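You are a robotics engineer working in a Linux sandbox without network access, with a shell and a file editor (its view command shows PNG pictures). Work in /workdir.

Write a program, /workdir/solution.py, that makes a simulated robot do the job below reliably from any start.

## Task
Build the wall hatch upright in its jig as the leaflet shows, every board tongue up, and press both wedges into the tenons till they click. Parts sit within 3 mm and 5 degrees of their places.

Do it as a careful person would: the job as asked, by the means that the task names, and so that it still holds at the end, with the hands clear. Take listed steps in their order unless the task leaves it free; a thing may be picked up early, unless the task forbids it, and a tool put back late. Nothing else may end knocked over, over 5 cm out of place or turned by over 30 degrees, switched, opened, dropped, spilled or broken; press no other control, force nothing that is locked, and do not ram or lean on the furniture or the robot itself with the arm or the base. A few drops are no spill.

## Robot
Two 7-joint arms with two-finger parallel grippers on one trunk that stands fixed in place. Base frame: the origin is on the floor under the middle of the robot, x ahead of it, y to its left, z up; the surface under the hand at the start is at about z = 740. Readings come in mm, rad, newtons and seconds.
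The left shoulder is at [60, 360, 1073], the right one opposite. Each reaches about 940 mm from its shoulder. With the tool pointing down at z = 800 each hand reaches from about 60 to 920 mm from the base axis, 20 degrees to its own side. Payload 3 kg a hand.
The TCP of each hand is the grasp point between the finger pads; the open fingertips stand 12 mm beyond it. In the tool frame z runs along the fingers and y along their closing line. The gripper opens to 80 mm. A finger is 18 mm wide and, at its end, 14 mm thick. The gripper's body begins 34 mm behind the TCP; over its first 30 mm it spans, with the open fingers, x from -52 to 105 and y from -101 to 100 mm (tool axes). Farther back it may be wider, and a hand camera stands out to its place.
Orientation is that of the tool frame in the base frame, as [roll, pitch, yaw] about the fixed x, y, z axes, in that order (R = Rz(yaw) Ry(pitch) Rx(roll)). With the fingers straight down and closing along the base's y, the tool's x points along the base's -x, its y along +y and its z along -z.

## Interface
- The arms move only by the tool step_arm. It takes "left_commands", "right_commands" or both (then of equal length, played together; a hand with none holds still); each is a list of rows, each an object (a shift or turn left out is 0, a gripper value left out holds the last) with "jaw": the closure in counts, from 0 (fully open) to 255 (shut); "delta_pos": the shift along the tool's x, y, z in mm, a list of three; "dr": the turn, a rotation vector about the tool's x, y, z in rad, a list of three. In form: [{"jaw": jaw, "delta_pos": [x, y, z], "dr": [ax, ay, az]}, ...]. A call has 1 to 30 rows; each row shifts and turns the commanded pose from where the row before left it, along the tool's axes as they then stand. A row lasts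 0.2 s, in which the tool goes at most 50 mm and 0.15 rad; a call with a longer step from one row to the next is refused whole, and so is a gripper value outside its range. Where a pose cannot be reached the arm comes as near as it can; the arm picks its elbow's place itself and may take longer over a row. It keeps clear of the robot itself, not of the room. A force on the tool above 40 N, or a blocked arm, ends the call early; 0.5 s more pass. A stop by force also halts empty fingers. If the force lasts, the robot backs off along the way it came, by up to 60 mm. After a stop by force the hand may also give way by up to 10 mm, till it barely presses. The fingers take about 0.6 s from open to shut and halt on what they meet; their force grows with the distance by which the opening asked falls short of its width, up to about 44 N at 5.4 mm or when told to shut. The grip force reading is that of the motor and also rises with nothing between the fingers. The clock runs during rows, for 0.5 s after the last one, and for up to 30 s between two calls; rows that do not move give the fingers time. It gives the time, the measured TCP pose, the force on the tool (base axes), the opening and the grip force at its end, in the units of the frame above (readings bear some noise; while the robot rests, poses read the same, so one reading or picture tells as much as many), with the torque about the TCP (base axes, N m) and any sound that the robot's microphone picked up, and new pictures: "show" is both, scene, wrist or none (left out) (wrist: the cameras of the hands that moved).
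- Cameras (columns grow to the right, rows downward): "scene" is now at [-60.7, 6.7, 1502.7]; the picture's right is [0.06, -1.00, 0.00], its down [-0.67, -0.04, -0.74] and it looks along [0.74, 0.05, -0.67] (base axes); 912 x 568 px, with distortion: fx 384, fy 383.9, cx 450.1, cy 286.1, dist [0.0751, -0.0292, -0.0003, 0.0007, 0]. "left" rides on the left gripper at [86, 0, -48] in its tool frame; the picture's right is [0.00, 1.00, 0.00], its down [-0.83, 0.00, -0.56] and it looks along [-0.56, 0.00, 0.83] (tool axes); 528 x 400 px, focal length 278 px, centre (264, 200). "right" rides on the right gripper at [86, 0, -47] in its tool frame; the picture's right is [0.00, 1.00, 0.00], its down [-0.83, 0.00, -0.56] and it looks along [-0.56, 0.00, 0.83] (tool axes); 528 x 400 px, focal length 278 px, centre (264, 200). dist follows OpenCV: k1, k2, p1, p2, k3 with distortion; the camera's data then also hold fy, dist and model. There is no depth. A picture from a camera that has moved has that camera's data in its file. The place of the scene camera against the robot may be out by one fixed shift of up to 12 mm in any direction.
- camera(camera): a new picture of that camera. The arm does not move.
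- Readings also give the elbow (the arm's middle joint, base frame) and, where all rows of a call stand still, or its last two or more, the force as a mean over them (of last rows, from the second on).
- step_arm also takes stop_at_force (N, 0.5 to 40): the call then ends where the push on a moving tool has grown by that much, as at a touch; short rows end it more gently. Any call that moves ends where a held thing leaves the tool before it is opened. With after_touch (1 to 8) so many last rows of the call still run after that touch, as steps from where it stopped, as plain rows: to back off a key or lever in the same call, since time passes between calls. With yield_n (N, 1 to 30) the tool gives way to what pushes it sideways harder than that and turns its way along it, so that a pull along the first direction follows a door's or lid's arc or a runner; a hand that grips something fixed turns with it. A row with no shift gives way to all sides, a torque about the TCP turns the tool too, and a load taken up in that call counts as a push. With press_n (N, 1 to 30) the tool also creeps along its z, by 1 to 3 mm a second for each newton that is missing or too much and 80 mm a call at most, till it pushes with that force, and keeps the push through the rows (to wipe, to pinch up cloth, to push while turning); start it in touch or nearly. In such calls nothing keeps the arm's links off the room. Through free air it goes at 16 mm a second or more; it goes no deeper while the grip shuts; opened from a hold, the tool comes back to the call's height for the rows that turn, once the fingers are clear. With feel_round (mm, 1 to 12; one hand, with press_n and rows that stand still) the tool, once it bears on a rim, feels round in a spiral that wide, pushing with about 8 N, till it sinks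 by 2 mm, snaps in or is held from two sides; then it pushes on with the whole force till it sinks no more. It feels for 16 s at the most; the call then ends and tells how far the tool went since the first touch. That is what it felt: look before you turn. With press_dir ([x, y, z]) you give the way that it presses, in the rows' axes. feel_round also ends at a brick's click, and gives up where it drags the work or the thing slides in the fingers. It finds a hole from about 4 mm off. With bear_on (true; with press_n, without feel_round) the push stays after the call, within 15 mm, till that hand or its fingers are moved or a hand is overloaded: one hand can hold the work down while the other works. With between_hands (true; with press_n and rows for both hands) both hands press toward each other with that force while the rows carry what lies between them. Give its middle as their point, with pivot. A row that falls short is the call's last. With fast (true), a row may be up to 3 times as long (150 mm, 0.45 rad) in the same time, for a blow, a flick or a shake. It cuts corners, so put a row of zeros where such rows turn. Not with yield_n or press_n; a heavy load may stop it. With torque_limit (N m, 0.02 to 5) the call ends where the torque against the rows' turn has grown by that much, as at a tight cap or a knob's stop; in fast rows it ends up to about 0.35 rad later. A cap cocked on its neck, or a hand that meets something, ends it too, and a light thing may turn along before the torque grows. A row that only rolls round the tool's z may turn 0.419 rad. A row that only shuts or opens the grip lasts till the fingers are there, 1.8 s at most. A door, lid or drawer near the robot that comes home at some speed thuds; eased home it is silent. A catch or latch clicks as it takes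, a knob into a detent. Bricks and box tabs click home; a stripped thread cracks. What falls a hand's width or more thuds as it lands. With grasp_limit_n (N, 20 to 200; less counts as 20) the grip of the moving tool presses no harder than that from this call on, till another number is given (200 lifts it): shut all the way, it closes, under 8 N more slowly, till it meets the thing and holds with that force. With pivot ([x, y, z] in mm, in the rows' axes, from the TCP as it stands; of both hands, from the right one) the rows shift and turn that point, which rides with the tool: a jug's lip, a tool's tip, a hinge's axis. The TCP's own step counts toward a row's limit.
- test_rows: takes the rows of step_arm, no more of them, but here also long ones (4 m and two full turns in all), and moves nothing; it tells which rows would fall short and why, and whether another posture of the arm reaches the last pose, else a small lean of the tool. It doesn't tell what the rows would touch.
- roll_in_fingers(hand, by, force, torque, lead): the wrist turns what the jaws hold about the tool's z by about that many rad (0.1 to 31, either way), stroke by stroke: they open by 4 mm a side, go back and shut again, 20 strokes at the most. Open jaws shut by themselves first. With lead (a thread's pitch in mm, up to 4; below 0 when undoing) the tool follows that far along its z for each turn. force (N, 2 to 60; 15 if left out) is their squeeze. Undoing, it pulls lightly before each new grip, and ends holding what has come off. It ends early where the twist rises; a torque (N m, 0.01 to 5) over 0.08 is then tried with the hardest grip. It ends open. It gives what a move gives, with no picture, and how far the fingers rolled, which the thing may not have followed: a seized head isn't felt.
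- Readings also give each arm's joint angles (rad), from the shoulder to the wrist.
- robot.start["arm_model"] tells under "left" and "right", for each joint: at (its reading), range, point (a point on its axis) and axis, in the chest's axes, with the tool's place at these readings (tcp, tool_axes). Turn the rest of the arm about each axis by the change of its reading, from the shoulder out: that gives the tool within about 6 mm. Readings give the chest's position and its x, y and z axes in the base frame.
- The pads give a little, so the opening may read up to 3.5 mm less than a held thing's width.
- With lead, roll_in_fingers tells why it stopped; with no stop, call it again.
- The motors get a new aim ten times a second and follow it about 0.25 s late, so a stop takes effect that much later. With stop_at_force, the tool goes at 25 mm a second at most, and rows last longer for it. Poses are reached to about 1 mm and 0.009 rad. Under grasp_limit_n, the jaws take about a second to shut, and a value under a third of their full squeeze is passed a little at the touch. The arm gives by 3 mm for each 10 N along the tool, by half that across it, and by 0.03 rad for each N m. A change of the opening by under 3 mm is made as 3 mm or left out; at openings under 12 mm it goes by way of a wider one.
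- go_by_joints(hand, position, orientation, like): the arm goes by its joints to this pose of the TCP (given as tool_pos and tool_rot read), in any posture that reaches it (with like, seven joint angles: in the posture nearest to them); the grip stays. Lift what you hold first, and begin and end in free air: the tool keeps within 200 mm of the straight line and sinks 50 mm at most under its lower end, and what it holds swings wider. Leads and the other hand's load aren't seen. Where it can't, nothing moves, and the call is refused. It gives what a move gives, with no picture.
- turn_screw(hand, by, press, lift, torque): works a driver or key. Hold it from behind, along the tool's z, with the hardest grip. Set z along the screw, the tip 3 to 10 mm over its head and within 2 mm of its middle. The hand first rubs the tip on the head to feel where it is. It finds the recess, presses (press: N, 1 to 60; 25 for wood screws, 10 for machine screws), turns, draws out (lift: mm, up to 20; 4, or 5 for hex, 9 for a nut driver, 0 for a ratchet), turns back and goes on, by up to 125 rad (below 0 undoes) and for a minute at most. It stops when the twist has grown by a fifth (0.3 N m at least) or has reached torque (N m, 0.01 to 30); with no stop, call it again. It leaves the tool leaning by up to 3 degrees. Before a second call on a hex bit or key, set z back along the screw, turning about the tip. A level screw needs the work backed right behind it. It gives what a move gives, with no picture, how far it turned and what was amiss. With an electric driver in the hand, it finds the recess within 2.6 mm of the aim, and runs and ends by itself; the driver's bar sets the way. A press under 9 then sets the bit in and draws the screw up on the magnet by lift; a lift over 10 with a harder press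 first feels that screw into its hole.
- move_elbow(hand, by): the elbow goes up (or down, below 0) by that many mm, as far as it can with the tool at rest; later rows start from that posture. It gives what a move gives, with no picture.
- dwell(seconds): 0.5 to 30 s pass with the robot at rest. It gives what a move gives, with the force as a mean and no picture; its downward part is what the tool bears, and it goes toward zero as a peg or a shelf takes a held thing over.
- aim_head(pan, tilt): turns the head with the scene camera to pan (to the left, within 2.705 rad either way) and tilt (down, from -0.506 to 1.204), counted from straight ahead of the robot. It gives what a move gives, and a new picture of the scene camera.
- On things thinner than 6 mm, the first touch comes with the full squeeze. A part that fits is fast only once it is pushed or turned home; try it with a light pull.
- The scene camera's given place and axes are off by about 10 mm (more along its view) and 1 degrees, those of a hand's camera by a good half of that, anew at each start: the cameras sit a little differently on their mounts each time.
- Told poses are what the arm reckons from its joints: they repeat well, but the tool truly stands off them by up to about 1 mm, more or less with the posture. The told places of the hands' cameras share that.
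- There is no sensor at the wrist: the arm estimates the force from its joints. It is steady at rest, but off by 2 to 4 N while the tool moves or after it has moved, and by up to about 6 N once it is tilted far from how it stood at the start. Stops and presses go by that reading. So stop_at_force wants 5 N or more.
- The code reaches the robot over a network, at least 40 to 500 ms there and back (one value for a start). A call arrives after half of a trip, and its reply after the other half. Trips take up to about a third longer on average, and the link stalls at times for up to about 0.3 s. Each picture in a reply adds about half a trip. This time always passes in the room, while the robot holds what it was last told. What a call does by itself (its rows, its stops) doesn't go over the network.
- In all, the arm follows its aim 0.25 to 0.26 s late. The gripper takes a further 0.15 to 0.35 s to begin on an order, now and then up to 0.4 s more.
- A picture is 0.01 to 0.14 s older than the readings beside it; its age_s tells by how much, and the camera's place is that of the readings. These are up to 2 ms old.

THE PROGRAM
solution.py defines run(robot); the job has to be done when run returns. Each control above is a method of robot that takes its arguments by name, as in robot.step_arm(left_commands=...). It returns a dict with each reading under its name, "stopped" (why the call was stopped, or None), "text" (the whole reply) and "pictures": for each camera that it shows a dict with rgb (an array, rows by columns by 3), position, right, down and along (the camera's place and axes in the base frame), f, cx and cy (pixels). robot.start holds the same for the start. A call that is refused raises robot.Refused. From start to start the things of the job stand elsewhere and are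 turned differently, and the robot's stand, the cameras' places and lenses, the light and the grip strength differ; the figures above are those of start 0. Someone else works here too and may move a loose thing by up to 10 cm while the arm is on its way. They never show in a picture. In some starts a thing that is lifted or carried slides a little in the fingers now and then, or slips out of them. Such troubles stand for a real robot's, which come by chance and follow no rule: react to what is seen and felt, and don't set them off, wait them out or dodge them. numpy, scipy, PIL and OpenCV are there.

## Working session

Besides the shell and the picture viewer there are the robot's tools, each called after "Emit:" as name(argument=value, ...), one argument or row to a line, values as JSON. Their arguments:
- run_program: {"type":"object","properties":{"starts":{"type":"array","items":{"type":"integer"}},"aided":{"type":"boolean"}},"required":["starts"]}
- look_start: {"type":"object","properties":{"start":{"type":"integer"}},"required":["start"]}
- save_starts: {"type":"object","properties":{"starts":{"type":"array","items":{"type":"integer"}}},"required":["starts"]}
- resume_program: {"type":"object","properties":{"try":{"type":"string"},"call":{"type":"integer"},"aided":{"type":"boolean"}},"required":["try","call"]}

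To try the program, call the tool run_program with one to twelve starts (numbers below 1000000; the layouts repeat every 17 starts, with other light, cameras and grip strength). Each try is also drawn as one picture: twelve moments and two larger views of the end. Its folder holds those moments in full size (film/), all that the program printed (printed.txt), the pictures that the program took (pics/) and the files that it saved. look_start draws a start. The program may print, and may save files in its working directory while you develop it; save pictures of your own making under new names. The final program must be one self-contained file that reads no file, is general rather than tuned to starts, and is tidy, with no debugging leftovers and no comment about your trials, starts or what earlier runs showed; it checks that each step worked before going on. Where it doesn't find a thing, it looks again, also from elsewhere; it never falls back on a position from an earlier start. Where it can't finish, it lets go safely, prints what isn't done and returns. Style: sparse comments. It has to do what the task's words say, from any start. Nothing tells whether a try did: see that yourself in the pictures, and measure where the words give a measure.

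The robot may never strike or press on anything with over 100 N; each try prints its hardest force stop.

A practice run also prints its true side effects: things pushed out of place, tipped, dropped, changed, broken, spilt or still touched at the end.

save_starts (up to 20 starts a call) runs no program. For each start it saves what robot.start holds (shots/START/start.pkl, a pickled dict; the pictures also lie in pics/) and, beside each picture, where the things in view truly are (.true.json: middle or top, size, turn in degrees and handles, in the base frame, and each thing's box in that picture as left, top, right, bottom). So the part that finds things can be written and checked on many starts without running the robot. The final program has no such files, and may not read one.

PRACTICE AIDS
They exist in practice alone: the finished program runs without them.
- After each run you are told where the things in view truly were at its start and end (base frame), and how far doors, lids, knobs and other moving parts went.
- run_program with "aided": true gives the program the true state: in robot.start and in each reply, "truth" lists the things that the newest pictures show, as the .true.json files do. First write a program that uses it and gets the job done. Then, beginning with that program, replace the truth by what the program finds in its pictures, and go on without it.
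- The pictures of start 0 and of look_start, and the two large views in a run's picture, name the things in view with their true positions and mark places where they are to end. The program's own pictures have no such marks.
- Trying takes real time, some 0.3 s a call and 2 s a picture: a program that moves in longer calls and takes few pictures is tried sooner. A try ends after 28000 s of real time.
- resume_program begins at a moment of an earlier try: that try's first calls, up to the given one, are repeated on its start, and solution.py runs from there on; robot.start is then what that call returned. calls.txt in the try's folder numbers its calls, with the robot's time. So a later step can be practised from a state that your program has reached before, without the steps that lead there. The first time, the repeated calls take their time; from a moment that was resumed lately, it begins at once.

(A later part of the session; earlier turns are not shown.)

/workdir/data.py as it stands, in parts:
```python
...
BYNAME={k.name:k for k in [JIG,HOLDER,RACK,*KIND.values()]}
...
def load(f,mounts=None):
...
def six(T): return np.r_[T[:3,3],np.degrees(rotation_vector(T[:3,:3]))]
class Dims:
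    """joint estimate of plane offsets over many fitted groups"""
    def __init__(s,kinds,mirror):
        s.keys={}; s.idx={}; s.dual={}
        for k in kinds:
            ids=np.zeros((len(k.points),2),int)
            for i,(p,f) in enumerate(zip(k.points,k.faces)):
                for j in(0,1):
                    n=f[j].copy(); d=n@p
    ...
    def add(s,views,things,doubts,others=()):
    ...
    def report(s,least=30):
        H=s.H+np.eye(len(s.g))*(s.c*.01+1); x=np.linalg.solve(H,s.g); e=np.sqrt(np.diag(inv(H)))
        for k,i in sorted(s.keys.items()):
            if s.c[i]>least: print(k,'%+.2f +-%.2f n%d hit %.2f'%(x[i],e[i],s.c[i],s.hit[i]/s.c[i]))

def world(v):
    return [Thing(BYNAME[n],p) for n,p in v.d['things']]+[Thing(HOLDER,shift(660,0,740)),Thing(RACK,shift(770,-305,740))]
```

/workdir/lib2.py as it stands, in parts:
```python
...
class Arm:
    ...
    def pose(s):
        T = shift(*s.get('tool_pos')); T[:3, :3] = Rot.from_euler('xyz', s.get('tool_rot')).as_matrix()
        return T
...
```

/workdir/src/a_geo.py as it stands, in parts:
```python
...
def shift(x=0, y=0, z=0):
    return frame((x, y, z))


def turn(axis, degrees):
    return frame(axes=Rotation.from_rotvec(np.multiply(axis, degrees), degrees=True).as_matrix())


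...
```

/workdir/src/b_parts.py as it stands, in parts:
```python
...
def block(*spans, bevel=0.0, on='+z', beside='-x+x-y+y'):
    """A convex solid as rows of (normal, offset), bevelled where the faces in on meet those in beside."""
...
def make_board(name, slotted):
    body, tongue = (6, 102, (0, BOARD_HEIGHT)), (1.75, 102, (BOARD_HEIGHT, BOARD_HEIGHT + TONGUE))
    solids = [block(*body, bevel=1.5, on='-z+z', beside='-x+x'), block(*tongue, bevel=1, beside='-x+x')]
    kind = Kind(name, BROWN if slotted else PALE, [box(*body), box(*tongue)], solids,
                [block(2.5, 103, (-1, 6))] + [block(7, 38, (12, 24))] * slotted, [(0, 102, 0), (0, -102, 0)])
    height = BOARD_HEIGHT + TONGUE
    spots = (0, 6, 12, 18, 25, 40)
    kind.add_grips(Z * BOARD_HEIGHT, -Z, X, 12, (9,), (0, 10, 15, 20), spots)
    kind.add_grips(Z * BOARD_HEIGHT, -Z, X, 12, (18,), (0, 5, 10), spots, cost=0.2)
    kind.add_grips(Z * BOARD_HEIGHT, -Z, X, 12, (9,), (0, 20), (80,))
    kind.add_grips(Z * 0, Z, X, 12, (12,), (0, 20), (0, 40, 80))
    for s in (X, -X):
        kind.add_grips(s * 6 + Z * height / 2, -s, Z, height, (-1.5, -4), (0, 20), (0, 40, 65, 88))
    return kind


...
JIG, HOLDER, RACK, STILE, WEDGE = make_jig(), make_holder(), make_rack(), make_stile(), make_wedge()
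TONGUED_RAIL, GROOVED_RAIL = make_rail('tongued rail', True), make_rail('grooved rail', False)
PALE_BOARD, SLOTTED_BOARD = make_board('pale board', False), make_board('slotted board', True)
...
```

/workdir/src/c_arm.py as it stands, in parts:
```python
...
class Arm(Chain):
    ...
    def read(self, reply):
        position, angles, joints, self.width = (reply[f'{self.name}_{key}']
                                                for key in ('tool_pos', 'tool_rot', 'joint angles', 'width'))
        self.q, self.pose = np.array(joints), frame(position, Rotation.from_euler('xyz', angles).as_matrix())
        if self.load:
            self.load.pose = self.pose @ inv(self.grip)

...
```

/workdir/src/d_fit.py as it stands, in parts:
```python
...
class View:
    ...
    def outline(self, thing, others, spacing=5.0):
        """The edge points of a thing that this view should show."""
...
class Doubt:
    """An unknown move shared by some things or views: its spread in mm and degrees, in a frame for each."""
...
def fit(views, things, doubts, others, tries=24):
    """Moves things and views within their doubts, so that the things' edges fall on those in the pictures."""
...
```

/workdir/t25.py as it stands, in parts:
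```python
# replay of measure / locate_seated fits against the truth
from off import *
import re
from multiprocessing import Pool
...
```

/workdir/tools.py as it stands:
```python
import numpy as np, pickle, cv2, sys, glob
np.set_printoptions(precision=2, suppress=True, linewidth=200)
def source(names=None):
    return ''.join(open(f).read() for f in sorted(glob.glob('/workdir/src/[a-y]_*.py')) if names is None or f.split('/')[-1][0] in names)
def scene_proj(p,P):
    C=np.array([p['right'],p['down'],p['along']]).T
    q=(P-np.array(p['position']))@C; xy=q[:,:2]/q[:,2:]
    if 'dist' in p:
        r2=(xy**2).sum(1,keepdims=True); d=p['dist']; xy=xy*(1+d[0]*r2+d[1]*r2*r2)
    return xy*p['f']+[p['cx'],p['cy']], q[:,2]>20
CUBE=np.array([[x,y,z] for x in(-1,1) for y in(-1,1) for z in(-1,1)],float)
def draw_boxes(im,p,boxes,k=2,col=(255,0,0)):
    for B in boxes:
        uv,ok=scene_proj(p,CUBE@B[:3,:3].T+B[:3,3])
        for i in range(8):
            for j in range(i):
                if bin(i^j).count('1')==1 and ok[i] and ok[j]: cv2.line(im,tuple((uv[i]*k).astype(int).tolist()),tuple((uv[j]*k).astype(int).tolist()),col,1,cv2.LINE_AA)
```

View /workdir/v/a.png

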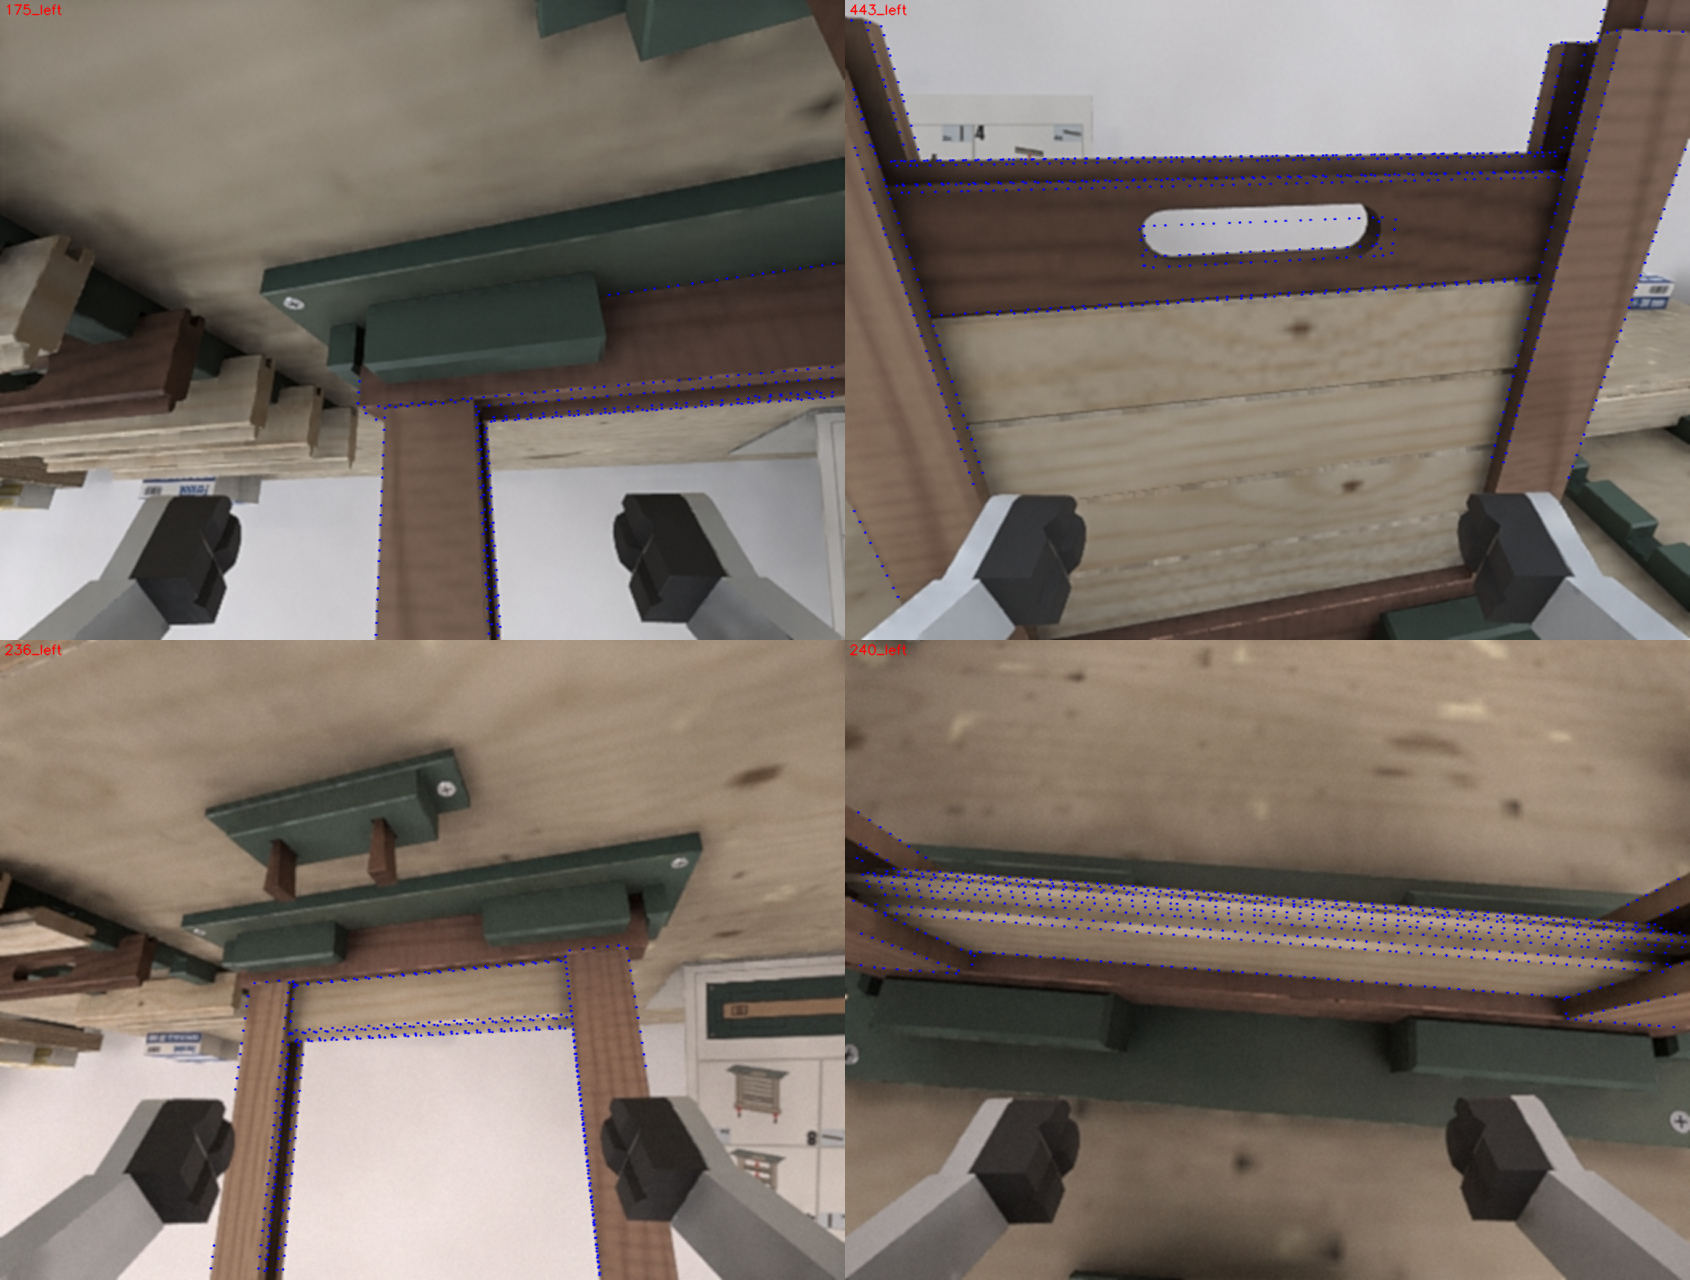

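```bash
cd /workdir && python - <<'E'
p='src/b_parts.py'; s=open(p).read()
s=s.replace("[block(7, 38, (12, 24))] * slotted","[block(7, 36, (15, 27), bevel=3.5, on='-z+z', beside='-y+y')] * slotted")
open(p,'w').write(s)
s=open('data.py').read()
d=s[s.index('class Dims'):s.index('def world')]
open('t27.py','w').write('''from off import *
'''+d+'''
Dm=Dims([JIG,TONGUED_RAIL,STILE,PALE_BOARD,SLOTTED_BOARD,GROOVED_RAIL,WEDGE],{k.name:(0,1) if k is not STILE else (0,) for k in BYNAME.values()})
HOME={'bottom rail':shift(),'left stile':shift(0,112,34)@turn(Z,180),'right stile':shift(0,-112,34),'top rail':shift(0,0,251),'left wedge':shift(0,116,265),'right wedge':shift(0,-116,265),**{f'board {n+1}':shift(0,0,34+36*n) for n in range(6)}}
import random
fs=[f for r in sorted(glob.glob('runs/020_*')) for f in sorted(glob.glob(r+'/*.pkl'))]; random.seed(0); random.shuffle(fs)
for f in fs[:700]:
    v=load(f); J=v.J
    if not J.placed or v.arm.load: continue
    J.jig.pose=shift(785,0,752)
    for n,t in J.placed.items(): t.pose=J.jig.pose@HOME[n]
    T=[J.jig,*J.placed.values()]
    if sum(len(v.outline(t,J.things).points) for t in T)<150: continue
    doubts=[Doubt((1.2,.2),(v,v.pose))]+[Doubt(((.3,.5,.02),(.05,.05,1 if t.kind is STILE else .1)),(t,t.pose)) for t in T[1:]]
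    fit([v],T,doubts,J.things,tries=6)
    Dm.add([v],T,doubts,J.things)
Dm.report(150)
''')
E
export OMP_NUM_THREADS=1 OPENBLAS_NUM_THREADS=1; time python t27.py | awk '{print}' | cut -c1-90; grep -h "5 views jig" runs/020*/log.txt | sed -E 's/ +/ /g' | cut -c9-60 | tr '\n' ';'
```

```text
('grooved rail', 0.0, 0.0, -1.0, 0.0) -0.26 +-0.06 n1225 hit 0.83
('grooved rail', 0.0, 0.0, 1.0, 34.0) -0.70 +-0.05 n2748 hit 0.83
('grooved rail', 0.0, 1.0, 0.0, 140.0) -1.11 +-0.14 n342 hit 0.87
('grooved rail', 1.0, 0.0, 0.0, -7.4) +0.45 +-0.08 n266 hit 0.84
('grooved rail', 1.0, 0.0, 0.0, 13.0) -0.33 +-0.03 n3763 hit 0.83
('jig', 0.0, 0.0, -1.0, 12.0) -0.05 +-0.03 n10145 hit 0.89
('jig', 0.0, 0.0, 1.0, 0.0) -0.59 +-0.03 n24395 hit 0.79
('jig', 0.0, 0.0, 1.0, 20.0) -0.73 +-0.04 n2693 hit 0.73
('jig', 0.0, 0.0, 1.0, 25.0) +0.10 +-0.03 n15422 hit 0.81
('jig', 0.0, 0.71, 0.71, -86.8) -0.10 +-0.04 n1624 hit 0.81
('jig', 0.0, 0.71, 0.71, -18.7) +0.08 +-0.03 n3278 hit 0.80
('jig', 0.0, 0.71, 0.71, 108.5) +0.29 +-0.03 n2385 hit 0.81
('jig', 0.0, 0.71, 0.71, 115.5) +0.25 +-0.02 n6145 hit 0.83
('jig', 0.0, 0.71, 0.71, 121.4) -0.53 +-0.03 n2591 hit 0.67
('jig', 0.0, 1.0, 0.0, -141.2) +0.07 +-0.04 n1498 hit 0.80
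('jig', 0.0, 1.0, 0.0, -50.0) +0.01 +-0.02 n4633 hit 0.84
('jig', 0.0, 1.0, 0.0, 130.0) +0.09 +-0.03 n2704 hit 0.82
('jig', 0.0, 1.0, 0.0, 153.2) -0.46 +-0.04 n2359 hit 0.67
('jig', 0.0, 1.0, 0.0, 164.4) +0.48 +-0.03 n3889 hit 0.88
('jig', 0.71, 0.0, 0.71, 7.2) -0.11 +-0.02 n9850 hit 0.88
('jig', 0.71, 0.0, 0.71, 26.8) -0.41 +-0.04 n2068 hit 0.72
('jig', 0.71, 0.0, 0.71, 34.4) +0.09 +-0.02 n26719 hit 0.84
('jig', 0.71, 0.0, 0.71, 39.0) +0.02 +-0.02 n14740 hit 0.82
('jig', 1.0, 0.0, 0.0, -13.3) -0.46 +-0.03 n4650 hit 0.89
('jig', 1.0, 0.0, 0.0, 19.4) +0.32 +-0.03 n3143 hit 0.76
('jig', 1.0, 0.0, 0.0, 31.7) +0.30 +-0.01 n15288 hit 0.83
('jig', 1.0, 0.0, 0.0, 49.7) +0.44 +-0.01 n23093 hit 0.89
('pale board', 0.0, 0.0, -1.0, 0.0) +0.05 +-0.04 n9395 hit 0.84
('pale board', 0.0, 0.0, 1.0, 36.0) -0.36 +-0.02 n13320 hit 0.83
('pale board', 0.0, 0.0, 1.0, 41.5) -0.24 +-0.03 n5604 hit 0.81
('pale board', 0.71, 0.0, -0.71, 3.2) +0.41 +-0.02 n31391 hit 0.81
('pale board', 0.71, 0.0, 0.71, 28.6) -0.29 +-0.02 n32970 hit 0.75
('pale board', 0.71, 0.0, 0.71, 29.9) -0.16 +-0.02 n9094 hit 0.76
('pale board', 1.0, 0.0, 0.0, 1.8) -0.27 +-0.02 n6322 hit 0.74
('pale board', 1.0, 0.0, 0.0, 6.0) -0.09 +-0.02 n44454 hit 0.76
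('slotted board', 0.0, 0.0, -1.0, -27.0) -0.34 +-0.05 n911 hit 0.76
('slotted board', 0.0, 0.0, -1.0, 0.0) +0.24 +-0.06 n1870 hit 0.90
('slotted board', 0.0, 0.0, 1.0, 15.0) -0.36 +-0.04 n1766 hit 0.47
('slotted board', 0.0, 0.0, 1.0, 36.0) -0.28 +-0.03 n2270 hit 0.87
('slotted board', 0.0, 0.0, 1.0, 41.5) -0.14 +-0.04 n1477 hit 0.88
('slotted board', 0.0, 0.71, 0.71, -12.4) -0.40 +-0.05 n593 hit 0.64
('slotted board', 0.0, 1.0, 0.0, -36.0) +0.09 +-0.05 n336 hit 0.74
('slotted board', 0.71, 0.0, -0.71, 3.2) +0.37 +-0.03 n4850 hit 0.89
('slotted board', 0.71, 0.0, 0.71, 28.6) -0.42 +-0.03 n4347 hit 0.77
('slotted board', 0.71, 0.0, 0.71, 29.9) -0.16 +-0.04 n2328 hit 0.76
('slotted board', 1.0, 0.0, 0.0, 1.8) -0.38 +-0.04 n1586 hit 0.68
('slotted board', 1.0, 0.0, 0.0, 6.0) -0.22 +-0.03 n8824 hit 0.73
('stile', 0.0, -1.0, 0.0, 14.0) -0.73 +-0.03 n1713 hit 0.84
('stile', 0.0, -1.0, 0.0, 17.0) -0.54 +-0.03 n15016 hit 0.85
('stile', 0.0, -0.99, 0.12, 31.4) -0.55 +-0.03 n1206 hit 0.85
('stile', 0.0, -0.71, 0.71, 186.0) -0.83 +-0.05 n506 hit 0.77
('stile', 0.0, 0.0, -1.0, 0.0) +0.59 +-0.04 n2650 hit 0.80
('stile', 0.0, 0.0, 1.0, 217.0) -0.33 +-0.03 n4514 hit 0.82
('stile', 0.0, 0.0, 1.0, 231.0) -0.42 +-0.07 n234 hit 0.80
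('stile', 0.0, 0.0, 1.0, 251.0) -0.54 +-0.04 n1507 hit 0.77
('stile', 0.0, 0.71, 0.71, 180.3) +0.02 +-0.04 n639 hit 0.77
('stile', 0.0, 0.99, 0.12, 23.4) +0.54 +-0.03 n1279 hit 0.86
('stile', 0.0, 1.0, 0.0, 6.0) +0.42 +-0.03 n2032 hit 0.83
('stile', 0.0, 1.0, 0.0, 9.3) +0.55 +-0.03 n2673 hit 0.75
('stile', 0.0, 1.0, 0.0, 17.0) +0.59 +-0.02 n34525 hit 0.86
('stile', 0.71, 0.0, 0.71, 181.0) -0.15 +-0.04 n1836 hit 0.69
('stile', 1.0, 0.0, 0.0, -6.5) +0.27 +-0.01 n18124 hit 0.86
('stile', 1.0, 0.0, 0.0, 7.0) -0.27 +-0.02 n5976 hit 0.83
('stile', 1.0, 0.0, 0.0, 13.0) -0.19 +-0.01 n36850 hit 0.85
('tongued rail', 0.0, 0.0, -1.0, 0.0) +0.02 +-0.04 n3906 hit 0.86
('tongued rail', 0.0, 0.0, 1.0, 34.0) -0.52 +-0.03 n17563 hit 0.85
('tongued rail', 0.0, 0.0, 1.0, 39.5) -0.52 +-0.03 n4514 hit 0.86
('tongued rail', 0.0, 1.0, 0.0, -126.4) +0.23 +-0.09 n201 hit 0.83
('tongued rail', 0.0, 1.0, 0.0, 94.0) -0.10 +-0.09 n159 hit 0.76
('tongued rail', 0.0, 1.0, 0.0, 105.6) +0.04 +-0.08 n206 hit 0.82
('tongued rail', 0.0, 1.0, 0.0, 140.0) +0.01 +-0.04 n2033 hit 0.85
('tongued rail', 0.71, 0.0, 0.71, 28.5) -0.34 +-0.02 n8242 hit 0.81
('tongued rail', 1.0, 0.0, 0.0, -7.4) +0.19 +-0.05 n598 hit 0.84
('tongued rail', 1.0, 0.0, 0.0, 1.8) -0.28 +-0.01 n6039 hit 0.79
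('tongued rail', 1.0, 0.0, 0.0, 13.0) +0.01 +-0.01 n18763 hit 0.86
 jig[784.3 -0. 747.3] E(3666 0.70 0.59 1.00); jig[785. 0.9 746.5] E(3831 0.74 0.60 1.00); jig[784.9 -0.1 746.7] E(2537 0.69 0.50 1.00); jig[785.7 -0.9 746.6] E(3411 0.73 0.55 1.00); jig[784.4 1. 747.3] E(2850 0.68 0.49 1.00); jig[784.7 -0.9 746.3] E(3321 0.73 0.55 1.00); jig[783.9 0.5 747. ] E(3848 0.79 0.59 1.00); jig[784.5 -0.4 746.8] E(2479 0.66 0.49 1.00); jig[784.6 -0. 747.1] E(3828 0.74 0.52 1.00); jig[784.4 -1.6 747.3] E(3517 0.73 0.53 1.00); jig[784.7 -0.6 746.8] E(3212 0.72 0.53 1.00); jig[785.1 -0.3 747.1] E(3728 0.76 0.58 1.00); jig[784.5 0.2 746.6] E(3600 0.71 0.56 1.00); jig[784.9 -0.4 746.7] E(3870 0.74 0.58 1.00); jig[784.2 -0.7 746.9] E(3420 0.69 0.54 1.00); jig[784.7 -1. 747. ] E(3132 0.68 0.52 1.00);
real	3m3.366s
user	2m59.344s
sys	0m3.913s
```

```bash
cd /workdir && ls && wc -l src/*.py && cat build.sh && cat src/a_geo.py src/b_parts.py src/c_arm.py
```

```text
K0.pkl
__pycache__
ana.py
ba.pkl
ba1.py
ba2.py
ba3.py
build.sh
data.py
debug.py
ev_pick.pkl
exp1.py
exp2.py
exp3.py
exp4.py
exp5.py
exp6.py
exp7.py
fake.py
fits.pkl
kin.py
lc.py
lc.sh
lg.sh
lib0.py
lib1.py
lib2.py
meas.py
mem.txt
mont.py
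mounts.pkl
mounts2.pkl
off.py
pics
runs
sh.py
shots
show.py
simik.py
solution.py
src
src_bak1
src_bak2
start0
stub.py
t1.py
t10.py
t11.py
t12.py
t13.py
t14.py
t15.py
t16.py
t2.py
t20.py
t21.py
t22.py
t23.py
t24.py
t25.py
t26.py
t27.py
t3.py
t4.py
t5.py
t6.py
t7.py
t8.py
t9.py
tints.pkl
tools.py
tracks.pkl
v
  125 src/a_geo.py
  186 src/b_parts.py
  182 src/c_arm.py
  201 src/d_fit.py
  233 src/e_find.py
  240 src/f_plan.py
   57 src/g_move.py
  212 src/h_eyes.py
  245 src/i_job.py
 1681 total
#!/bin/bash
# build.sh [extra files]: development build; build.sh final: the program alone
cd /workdir
if [ "$1" = final ]; then cat src/[a-z]_*.py > solution.py; else cat src/[a-z]_*.py debug.py "$@" > solution.py; fi
python -m py_compile solution.py; python -m pyflakes solution.py 2>/dev/null | head
"""Builds the wall hatch in its jig: rail, stiles, boards, top rail, wedges.

Poses are 4 x 4 matrices in mm. A box is the matrix that maps the cube [-1, 1]^3 onto it.
"""
import collections
import contextlib
import functools
import itertools

import cv2
import numpy as np
from numpy.linalg import inv, norm
from scipy.spatial.transform import Rotation

RANDOM = np.random.default_rng(0)
X, Y, Z = np.eye(3)
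CORNERS = np.array(list(itertools.product((-1, 1), repeat=3)))


class Trouble(Exception):
    """A step did not work out."""


class Unfinishable(Exception):
    """There is no use in trying on."""


class Lost(Trouble):
    """A part is not where it was thought to be."""

    def __init__(self, thing):
        super().__init__(f'lost track of a {thing.kind.name}')
        self.thing = thing


# ---------------------------------------------------------------- geometry

def frame(position=(0, 0, 0), axes=np.eye(3)):
    T = np.eye(4)
    T[:3, :3], T[:3, 3] = axes, position
    return T


def shift(x=0, y=0, z=0):
    return frame((x, y, z))


def turn(axis, degrees):
    return frame(axes=Rotation.from_rotvec(np.multiply(axis, degrees), degrees=True).as_matrix())


def twist(v):
    return frame(v[:3], Rotation.from_rotvec(v[3:]).as_matrix())


def unit(v):
    return v / (norm(v, axis=-1, keepdims=True) + 1e-9)


def aimed(position, z, y):
    z = unit(np.asarray(z, float))
    x = unit(np.cross(y, z))
    return frame(position, np.column_stack([x, np.cross(z, x), z]))


def carry(T, points):
    return points @ T[:3, :3].T + T[:3, 3]


def rotation_vector(R):
    sine = np.stack([R[..., 2, 1] - R[..., 1, 2], R[..., 0, 2] - R[..., 2, 0], R[..., 1, 0] - R[..., 0, 1]], -1) / 2
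    cosine = (R[..., 0, 0] + R[..., 1, 1] + R[..., 2, 2] - 1) / 2
    return unit(sine) * np.arctan2(norm(sine, axis=-1), cosine)[..., None]


def roll_pitch_yaw(T):
    yaw = np.arctan2(T[1, 0], T[0, 0])
    R = turn(Z, -np.degrees(yaw)) @ T
    return [float(a) for a in (np.arctan2(-R[1, 2], R[1, 1]), np.arctan2(-R[2, 0], R[0, 0]), yaw)]


def box(*spans):
    spans = np.array([s if np.ndim(s) else (-s, s) for s in spans], float)
    return frame(spans.mean(1), np.diag(np.ptp(spans, axis=1) / 2))


def clearance(moving, fixed, most=40.0):
    """Least gap between each set of moving boxes (..., k, 4, 4) and the fixed ones (m, 4, 4)."""
    sets = moving.reshape(-1, *moving.shape[-3:])
    least = np.full(len(sets), float(most))
    middle, half = sets[..., :3, 3], abs(sets[..., :3, :3]).sum(-1)
    for B in fixed:
        n, k = np.nonzero((abs(middle - B[:3, 3]) - half - abs(B[:3, :3]).sum(-1)).max(-1) < least[:, None])
        if not len(n):
            continue
        a, b = sets[n, k, :3, :3], B[:3, :3]
        ua, ub = unit(a.swapaxes(1, 2)), np.broadcast_to(unit(b.T), a.shape)
        axes = np.concatenate([ua, ub, unit(np.cross(ua[:, :, None], ub[:, None] + 1e-4)).reshape(-1, 9, 3)], 1)
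        apart = abs(axes @ (middle[n, k] - B[:3, 3])[..., None])[..., 0]
        np.minimum.at(least, n, (apart - abs(axes @ a).sum(-1) - abs(axes @ b).sum(-1)).max(1))
    return least.reshape(moving.shape[:-3])


def hidden(eye, points, boxes):
    """Which points the boxes hide from the eye."""
    result = np.zeros(len(points), bool)
    for B in inv(boxes):
        start = carry(B, eye)
        way = carry(B, points) - start + 1e-9
        a, b = (-1 - start) / way, (1 - start) / way
        enter, leave = np.minimum(a, b).max(1), np.maximum(a, b).min(1)
        result |= (enter < leave) & (enter < 1) & (enter > 0)
    return result


def grown(boxes, mm):
    result = boxes.copy()
    result[..., :3, :3] *= 1 + mm / norm(boxes[..., :3, :3], axis=-2, keepdims=True)
    return result


def depth_in(points, boxes):
    """How deep each point lies in any of the boxes; below zero outside."""
    depths = [((1 - abs(carry(inv(B), points))) * norm(B[:3, :3], axis=0)).min(-1) for B in boxes]
    return np.max([np.full(points.shape[:-1], -np.inf), *depths], 0)

# ---------------------------------------------------------------- shapes

HAND = np.array([box(21, 101, (-62, -34)), box(32, 102, (-128, -62)), box((-52, -20), 24, (-84, -43)),
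                 box((30, 80), 10, (-84, -58)), box((74, 105), 15, (-78, -38)),
                 box(44, 44, (-157, -100)), box((44, 90), 28, (-150, -104))])
FINGER = np.array([box(9, (0, 14), (-10, 12)), shift(0, 15, -19) @ turn(X, 40) @ box(10, 5, 12),
                   box(10.5, (10, 27), (-34, -23))])
EDGE_STEP = 1.5
# Log ratios red / green and green / blue, less those of the bench top, with their tolerances.
BROWN, PALE, GREEN = ((0.135, 0.02), (0.085, 0.07)), ((0.005, 0.015), (0.05, 0.06)), ((-0.19, -0.04), (0.1, 0.06))


def hand_boxes(opening):
    finger = shift(0, opening / 2) @ FINGER
    return np.concatenate([finger, turn(Z, 180) @ finger, HAND])


def block(*spans, bevel=0.0, on='+z', beside='-x+x-y+y'):
    """A convex solid as rows of (normal, offset), bevelled where the faces in on meet those in beside."""
    B = box(*spans)
    faces = {sign + 'xyz'[i]: np.append(s * n, -s * n @ B[:3, 3] - B[i, i])
             for i, n in enumerate((X, Y, Z)) for sign, s in (('-', -1), ('+', 1))}
    return np.array([*faces.values()] + [(faces[a] + faces[b] + [0, 0, 0, bevel]) / 2 ** 0.5
                                         for a in faces for b in faces if bevel and a in on and b in beside])


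def taper(x, y, z, bottom, top):
    """A block that narrows across y, from the width top to the width bottom."""
    slope = (top - bottom) / 2 / (z[1] - z[0])
    flanks = [np.array([0, s, -slope, slope * z[0] - bottom / 2 - s * y]) / np.hypot(1, slope) for s in (-1, 1)]
    return np.vstack([block(x, 1, z)[[0, 1, 4, 5]], flanks])


class Kind:
    """What one sort of thing looks like, the room it takes, where it can be gripped and which marks on it lead the way in."""

    def __init__(self, name, colour, hull, solids, cuts=(), marks=(), flips=(0, 180)):
        self.name, self.colour, self.hull, self.solids, self.cuts = name, colour, np.array(hull), solids, cuts
        self.marks = np.array(marks, float)
        self.flips = [turn(Z, a) for a in flips]
        self.middle, self.size = self.hull[0, :3, 3], 2 * np.diag(self.hull[0])[:3]
        self.length = np.eye(3)[self.size.argmax()]
        self.core = aimed(self.middle, self.length, X + Y / 1e6)
        self.grips, self.widths, self.costs = np.zeros((0, 4, 4)), np.zeros(0), np.zeros(0)
        self.points, self.tangents, self.faces = self.trace_edges()
        scattered = np.concatenate([carry(B, RANDOM.uniform(-0.8, 0.8, (40, 3))) for B in self.hull])
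        self.inside = scattered[self.contains(scattered)]

    def contains(self, points):
        def within(bodies):
            return np.any([(points @ body[:, :3].T < -body[:, 3]).all(-1) for body in bodies], 0)
        return within(self.solids) & ~within(self.cuts) if self.cuts else within(self.solids)

    def trace_edges(self):
        """Points along the edges, with the direction and the two faces' normals at each."""
        planes = np.unique(np.concatenate([*self.solids, *(-cut for cut in self.cuts)]).round(6), axis=0)
        steps, found = (np.arange(-120, 180) + 0.43) * EDGE_STEP, {}
        for a, b in itertools.combinations(planes, 2):
            tangent = np.cross(a[:3], b[:3])
            if norm(tangent) > 0.1:
                tangent = unit(tangent) * np.sign(tangent @ [1, 2, 4])
                dual = inv([a[:3], b[:3], tangent])
                points = dual @ [-a[3], -b[3], 0] + steps[:, None] * tangent
                around = np.array([[-1, -1, 0], [-1, 1, 0], [1, -1, 0], [1, 1, 0]]) @ dual.T * 0.02
                solid = self.contains(points[:, None] + around)
                for point in points[solid[:, 0] & ~solid[:, 3] & (solid[:, 1] == solid[:, 2])]:
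                    found.setdefault((*point.round(2), *tangent.round(2)), (point, tangent, (a[:3], b[:3])))
        return [np.array(column) for column in zip(*found.values())]

    def add_grips(self, face, approach, closing, width, depths, leans, spots=(0,), cost=0.0):
        """Grips from one face: at spots along it, leaning about the closing line, camera to either side."""
        along = np.cross(approach, closing)
        rows = list(itertools.product(enumerate(depths), both(leans), both(spots), (1, -1)))
        grips = np.array([aimed(face + along * spot + approach * depth, approach, closing * side) @ turn(Y, lean)
                          for (_, depth), lean, spot, side in rows])
        costs = np.array([cost + 0.5 * rank + abs(lean) / 100 + (spot / 70) ** 2 for (rank, _), lean, spot, _ in rows])
        free = clearance(grips[:, None] @ HAND, self.hull) > 3.5
        self.grips = np.concatenate([self.grips, grips[free]])
        self.widths = np.append(self.widths, [width] * free.sum())
        self.costs = np.append(self.costs, costs[free])


def both(values):
    return sorted({s * v for v in values for s in (1, -1)})


RAIL_HEIGHT, BOARD_HEIGHT, TONGUE, STILE_BODY = 34, 36, 5.5, 217
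MORTISE_Y, TENON_Y, FOOT, HEAD, JIG_WALL = 116, -4, 30, 34, 25
NOTCHES = range(-125, 126, 50)


def make_rail(name, tongued):
    tongue = (1.75, 94, (RAIL_HEIGHT, RAIL_HEIGHT + TONGUE))
    body = (13, 140, (0, RAIL_HEIGHT))
    cuts = [block(7.4, (y - 10.4, y + 10.4), (-1, 35)) for y in (MORTISE_Y, -MORTISE_Y)]
    marks = [(0, MORTISE_Y, 0), (0, -MORTISE_Y, 0)]
    if tongued:
        kind = Kind(name, BROWN, [box(*body), box(*tongue)], [block(*body), block(*tongue, bevel=1, beside='-x+x')], cuts, marks)
    else:
        kind = Kind(name, BROWN, [box(*body)], [block(*body)], cuts + [block(2.5, 106, (-1, 6))], marks)
    leans, spots, height = (0, 10, 20, 30), (0, 25, 50, 80), RAIL_HEIGHT + TONGUE * tongued
    kind.add_grips(Z * RAIL_HEIGHT, -Z, X, 26, (11, 4), leans, spots)
    kind.add_grips(Z * 0, Z, X, 26, (11,), leans, spots)
    for s in (X, -X):
        kind.add_grips(s * 13 + Z * height / 2, -s, Z, height, (9.5,), leans, spots)
    return kind


def make_stile():
    body, tenon = (13, 17, (0, STILE_BODY)), (7, (TENON_Y - 10, TENON_Y + 10), (-FOOT, STILE_BODY + HEAD))
    top = STILE_BODY + HEAD
    kind = Kind('stile', BROWN, [box(*body), box(*tenon)], [block(*body), block(*tenon, bevel=2, on='-z+z')],
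                [block(6.5, (9.3, 18), (-1, STILE_BODY + 1)), taper(8, TENON_Y, (top - 20, top + 1), 2, 7.2)],
                [(0, TENON_Y, -FOOT)], flips=(0,))
    leans, spots = (0, 10, 20, 35), (0, 25, 50)
    for s in (X, -X):
        kind.add_grips(s * 13 + kind.middle, -s, Y, 34, (10.5, 4), leans, spots)
    for s in (Y, -Y):
        kind.add_grips(s * 17 + kind.middle, -s, X, 26, (14,), leans, spots)
    kind.add_grips(Y * TENON_Y + Z * top, -Z, X, 14, (18,), (0, 10), cost=0.5)
    return kind


def make_board(name, slotted):
    body, tongue = (6, 102, (0, BOARD_HEIGHT)), (1.75, 102, (BOARD_HEIGHT, BOARD_HEIGHT + TONGUE))
    solids = [block(*body, bevel=1.5, on='-z+z', beside='-x+x'), block(*tongue, bevel=1, beside='-x+x')]
    kind = Kind(name, BROWN if slotted else PALE, [box(*body), box(*tongue)], solids,
                [block(2.5, 103, (-1, 6))] + [block(7, 36, (15, 27), bevel=3.5, on='-z+z', beside='-y+y')] * slotted, [(0, 102, 0), (0, -102, 0)])
    height = BOARD_HEIGHT + TONGUE
    spots = (0, 6, 12, 18, 25, 40)
    kind.add_grips(Z * BOARD_HEIGHT, -Z, X, 12, (9,), (0, 10, 15, 20), spots)
    kind.add_grips(Z * BOARD_HEIGHT, -Z, X, 12, (18,), (0, 5, 10), spots, cost=0.2)
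    kind.add_grips(Z * BOARD_HEIGHT, -Z, X, 12, (9,), (0, 20), (80,))
    kind.add_grips(Z * 0, Z, X, 12, (12,), (0, 20), (0, 40, 80))
    for s in (X, -X):
        kind.add_grips(s * 6 + Z * height / 2, -s, Z, height, (-1.5, -4), (0, 20), (0, 40, 65, 88))
    return kind


def make_wedge():
    kind = Kind('wedge', BROWN, [box(6.5, 4, (0, 38))], [taper(6.5, 0, (0, 38), 2, 8)], marks=[(0, 0, 0)])
    kind.add_grips(Z * 38, -Z, X, 13, (0,), (0, 10, 20))
    return kind


def make_jig():
    walls = [(x, y, (0, JIG_WALL)) for x in ((13.3, 31.7), (-31.7, -13.3)) for y in ((50, 130), (-130, -50))]
    stops = [(19.4, y, (0, 20)) for y in ((141.2, 153.2), (-153.2, -141.2))]
    plate = (49.7, 164.4, (-12, 0))
    return Kind('jig', GREEN, [box(*plate)] + [box(*b) for b in walls + stops],
                [block(*plate, bevel=1)] + [block(*b, bevel=1.5) for b in walls + stops])


def make_holder():
    blocks = [(15.3, 58.3, (0, 5)), (15.3, 44.3, (0, 18.8))]
    return Kind('wedge holder', GREEN, [box(*b) for b in blocks], [block(*b) for b in blocks])


def make_rack():
    strips, ends = ((60, 80), (-80, -60)), [-143.5, *(x + side for x in NOTCHES for side in (-6.7, 6.7)), 143.5]
    blocks = [(143.5, y, (0, 8)) for y in strips] + [(10, 60, (0, 6))]
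    blocks += [(x, y, (0, 18.3)) for x in zip(ends[::2], ends[1::2]) for y in strips]
    return Kind('board rack', GREEN, [box(*b) for b in blocks], [block(*b) for b in blocks])


JIG, HOLDER, RACK, STILE, WEDGE = make_jig(), make_holder(), make_rack(), make_stile(), make_wedge()
TONGUED_RAIL, GROOVED_RAIL = make_rail('tongued rail', True), make_rail('grooved rail', False)
PALE_BOARD, SLOTTED_BOARD = make_board('pale board', False), make_board('slotted board', True)
PARTS = collections.Counter({TONGUED_RAIL: 1, STILE: 2, PALE_BOARD: 5, SLOTTED_BOARD: 1, GROOVED_RAIL: 1, WEDGE: 2})
NESTS = {RACK: [((PALE_BOARD, SLOTTED_BOARD), shift(x, 0, 8)) for x in NOTCHES],
         HOLDER: [((WEDGE,), shift(0, y, 6)) for y in (25, -25)]}


class Thing:
    def __init__(self, kind, pose):
        self.kind, self.pose = kind, pose

    @property
    def boxes(self):
        return self.pose @ self.kind.hull

    @property
    def middle(self):
        return carry(self.pose, self.kind.middle)


# ---------------------------------------------------------------- arms

REST = np.array([0.2, 0.5, 0.0, 1.7, 0.0, 1.0, -0.8])
STIFF = np.array([0.5, 1.0, 0.7, 0.3, 0.25, 0.3, 0.05])
STRETCHED = 0.52


class Chain:
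    """Kinematics and rough shape of one arm."""

    def __init__(self, start, name):
        model = start['arm_model'][name]
        chest = frame(start['chest position'], np.transpose(start['chest axes']))
        self.side = 1 if name == 'left' else -1
        self.zero = np.array(model['at'])
        self.low, self.high = np.transpose(model['range']).copy()
        self.low[3] = STRETCHED
        self.points = p = carry(chest, np.array(model['point']))
        self.axes = a = unit(np.array(model['axis']) @ chest[:3, :3].T)
        self.tool = chest @ aimed(model['tcp'], model['tool_axes'][2], model['tool_axes'][1])
        self.screws = np.zeros((7, 4, 4))
        self.screws[:, :3, :3] = np.cross(np.eye(3), a[:, None])
        self.screws[:, :3, 3] = np.cross(p, a)
        elbow_axis, wrist_axis = (v * np.sign(v @ Y) * -self.side for v in (a[3], a[5]))
        forearm = aimed(p[5], a[4] * np.sign(a[4] @ (p[5] - p[3])), wrist_axis)
        wrist = aimed(p[5], self.tool[:3, 2], wrist_axis)
        out = np.sign(wrist[:3, 0] @ (p[6] - p[5]))
        self.links = np.array([aimed(p[1], p[3] - p[1], elbow_axis) @ box(75, 110, (0, 390)),
                               forearm @ box(62, 62, (-400, -150)), forearm @ box(55, (-50, 125), (-190, 48)),
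                               wrist @ box(sorted([-48 * out, 132 * out]), (-44, 50), (-82, 51))])
        self.link_joints = [2, 4, 4, 5]
        self.stock = np.clip(RANDOM.normal(REST, [0.6, 0.45, 0.5, 0.6, 1.6, 0.6, 1.8], (40000, 7)), self.low, self.high)
        self.stock_keys = self.key(self.reach(self.stock))

    @staticmethod
    def key(T):
        return np.concatenate([T[:, :3, 3] / 250, T[:, :3, 0] * 0.7, T[:, :3, 2] * 1.3], 1).astype(np.float32)

    def frames(self, q):
        angle = (q - self.zero)[..., None, None]
        steps = np.eye(4) + np.sin(angle) * self.screws + (1 - np.cos(angle)) * (self.screws @ self.screws)
        for i in range(1, 7):
            steps[..., i, :, :] = steps[..., i - 1, :, :] @ steps[..., i, :, :]
        return steps

    def reach(self, q):
        return self.frames(q)[..., 6, :, :] @ self.tool

    def boxes(self, q, on_tool, tool=None):
        frames = self.frames(q)
        tool = frames[..., 6, :, :] @ self.tool if tool is None else tool
        return np.concatenate([tool[..., None, :, :] @ on_tool, frames[..., self.link_joints, :, :] @ self.links], -3)

    def strain(self, q):
        room = np.minimum(q - self.low, self.high - q)
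        return ((q - REST) ** 2 @ STIFF) * 0.3 + (np.maximum(0.35 - room, 0) ** 2).sum(-1) * 12

    def solve(self, goals, q, rounds, ease=0.0):
        """Least-motion inverse kinematics, as the arm does it; with ease it also relaxes the posture."""
        for i in range(rounds + 1):
            frames = self.frames(q)
            tool = frames[:, 6] @ self.tool
            error = np.concatenate([goals[:, :3, 3] - tool[:, :3, 3],
                                    300 * rotation_vector(goals[:, :3, :3] @ tool[:, :3, :3].swapaxes(1, 2))], 1)
            if i == rounds:
                return q, norm(error, axis=1) < 0.5
            axes = (frames[..., :3, :3] @ self.axes[..., None])[..., 0]
            arms = tool[:, None, :3, 3] - (frames[..., :3, :3] @ self.points[..., None])[..., 0] - frames[..., :3, 3]
            J = np.concatenate([np.cross(axes, arms), 300 * axes], 2)
            wish = (REST - q) * STIFF + 3 * (np.maximum(self.low + 0.35 - q, 0) - np.maximum(q + 0.35 - self.high, 0))
            wish = wish * (ease if i < rounds - 5 else 0)
            rest = error[..., None] - J.swapaxes(1, 2) @ wish[..., None]
            step = wish + (J @ np.linalg.solve(J.swapaxes(1, 2) @ J + 10 * np.eye(6), rest))[..., 0]
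            q = np.clip(q + step / np.maximum(1, abs(step).max(1, keepdims=True) / 0.4), self.low, self.high)

    def postures(self, goals, seeds=4):
        """A few relaxed postures for each tool pose: (n, seeds, 7), and which of them reach it."""
        nearness = 2 * self.key(goals) @ self.stock_keys.T - (self.stock_keys ** 2).sum(1)
        q = self.stock[np.argpartition(-nearness, seeds, axis=1)[:, :seeds]].reshape(-1, 7)
        q, good = self.solve(np.repeat(goals, seeds, 0), q, 22, ease=0.25)
        return q.reshape(-1, seeds, 7), good.reshape(-1, seeds)

    def within_reach(self, T):
        shoulder, elbow, wrist = self.points[[1, 3, 5]]
        length = norm(elbow - shoulder) + norm(wrist - elbow)
        at_tool, seen = carry(inv(self.tool), wrist), (inv(T) @ np.append(shoulder, 1))[..., :3]
        return np.hypot(norm(seen[..., :2], axis=-1) - norm(at_tool[:2]), seen[..., 2] - at_tool[2]) < length


class Arm(Chain):
    """One arm's state and its plain moves."""

    def __init__(self, robot, name):
        super().__init__(robot.start, name)
        self.robot, self.name = robot, name
        self.load = self.grip = self.other = None
        self.read(robot.start)
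        self.aim, self.heard = self.pose, ''
        self.picture, self.bench_tint = robot.start['pictures'][name], 0.0
        self.mount = inv(self.pose) @ told_pose(self.picture)

    def read(self, reply):
        position, angles, joints, self.width = (reply[f'{self.name}_{key}']
                                                for key in ('tool_pos', 'tool_rot', 'joint angles', 'width'))
        self.q, self.pose = np.array(joints), frame(position, Rotation.from_euler('xyz', angles).as_matrix())
        if self.load:
            self.load.pose = self.pose @ inv(self.grip)

    def hold(self, thing):
        self.load, self.grip = thing, inv(thing.pose) @ self.pose

    @property
    def on_tool(self):
        hand = hand_boxes(self.width)
        return np.concatenate([hand, inv(self.grip) @ self.load.kind.hull]) if self.load else hand

    @property
    def body(self):
        return self.boxes(self.q, hand_boxes(self.width), self.pose)

    def view_from(self, tool, opening):
        """What the camera would have before it at a tool pose."""
        blockers = np.concatenate([tool @ hand_boxes(opening)[:2 * len(FINGER)], self.other.body])
        return View(self.picture, tool @ self.mount, blockers, self.bench_tint)

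    def shoot(self):
        self.picture = self.robot.camera(camera=self.name)['pictures'][self.name]
        return self.view_from(self.pose, self.width)

    def take_in(self, reply):
        self.heard += str(reply.get('heard', ''))
        for arm in (self, self.other):
            arm.read(reply)
        for arm in (self, self.other):
            if arm.load and arm.width < 2:
                lost, arm.load = arm.load, None
                raise Lost(lost)
        return reply

    def call(self, control, aim, **arguments):
        """Makes a move; tells whether it went all the way."""
        reply = control(**arguments)
        arrived = not reply['stopped'] and not any('out of reach' in key for key in reply)
        self.read(reply)
        self.aim = aim if arrived else self.pose
        self.take_in(reply)
        if 'left the tool' in str(reply['stopped']):
            self.take_in(self.robot.dwell(seconds=0.6))
        return arrived

    def step(self, aim, rows, **options):
        return self.call(self.robot.step_arm, aim, **{f'{self.name}_commands': rows}, **options)

    def slide(self, goal, stride=25, **options):
        """A straight move of the tool."""
        start = self.aim
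        way, spin = (goal - start)[:3, 3], rotation_vector(start[:3, :3].T @ goal[:3, :3])
        n = min(29, int(1 + max(norm(way) / stride, norm(spin) / 0.1)))
        axes = start[:3, :3] @ Rotation.from_rotvec(np.arange(n)[:, None] * spin / n).as_matrix()
        return self.step(goal, [{'delta_pos': (way @ a / n).tolist(), 'dr': (spin / n).tolist()} for a in axes] + [{}], **options)

    def feel_in(self, down):
        self.step(self.aim, [{}] * 3, press_n=10, feel_round=3, press_dir=(down @ self.aim[:3, :3]).tolist())
        self.aim = self.pose

    def jaws(self, opening):
        self.step(self.aim, [{'jaw': round(255 * (1 - min(opening, 80) / 80))}])

    def swing(self, q, pose):
        """Goes to a nearby posture by the joints or, where the robot refuses that, by short straight moves."""
        try:
            arrived = self.call(self.robot.go_by_joints, pose, hand=self.name, position=pose[:3, 3].tolist(),
                                orientation=roll_pitch_yaw(pose), like=q.tolist())
        except self.robot.Refused:
            arrived = all(self.slide(stop) for stop in [*self.reach(np.linspace(self.q, q, 7)[1:-1]), pose])
        if not arrived:
            raise Trouble(f'the {self.name} arm was stopped on its way')


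def told_pose(picture):
    return aimed(picture['position'], picture['along'], picture['down'])
```

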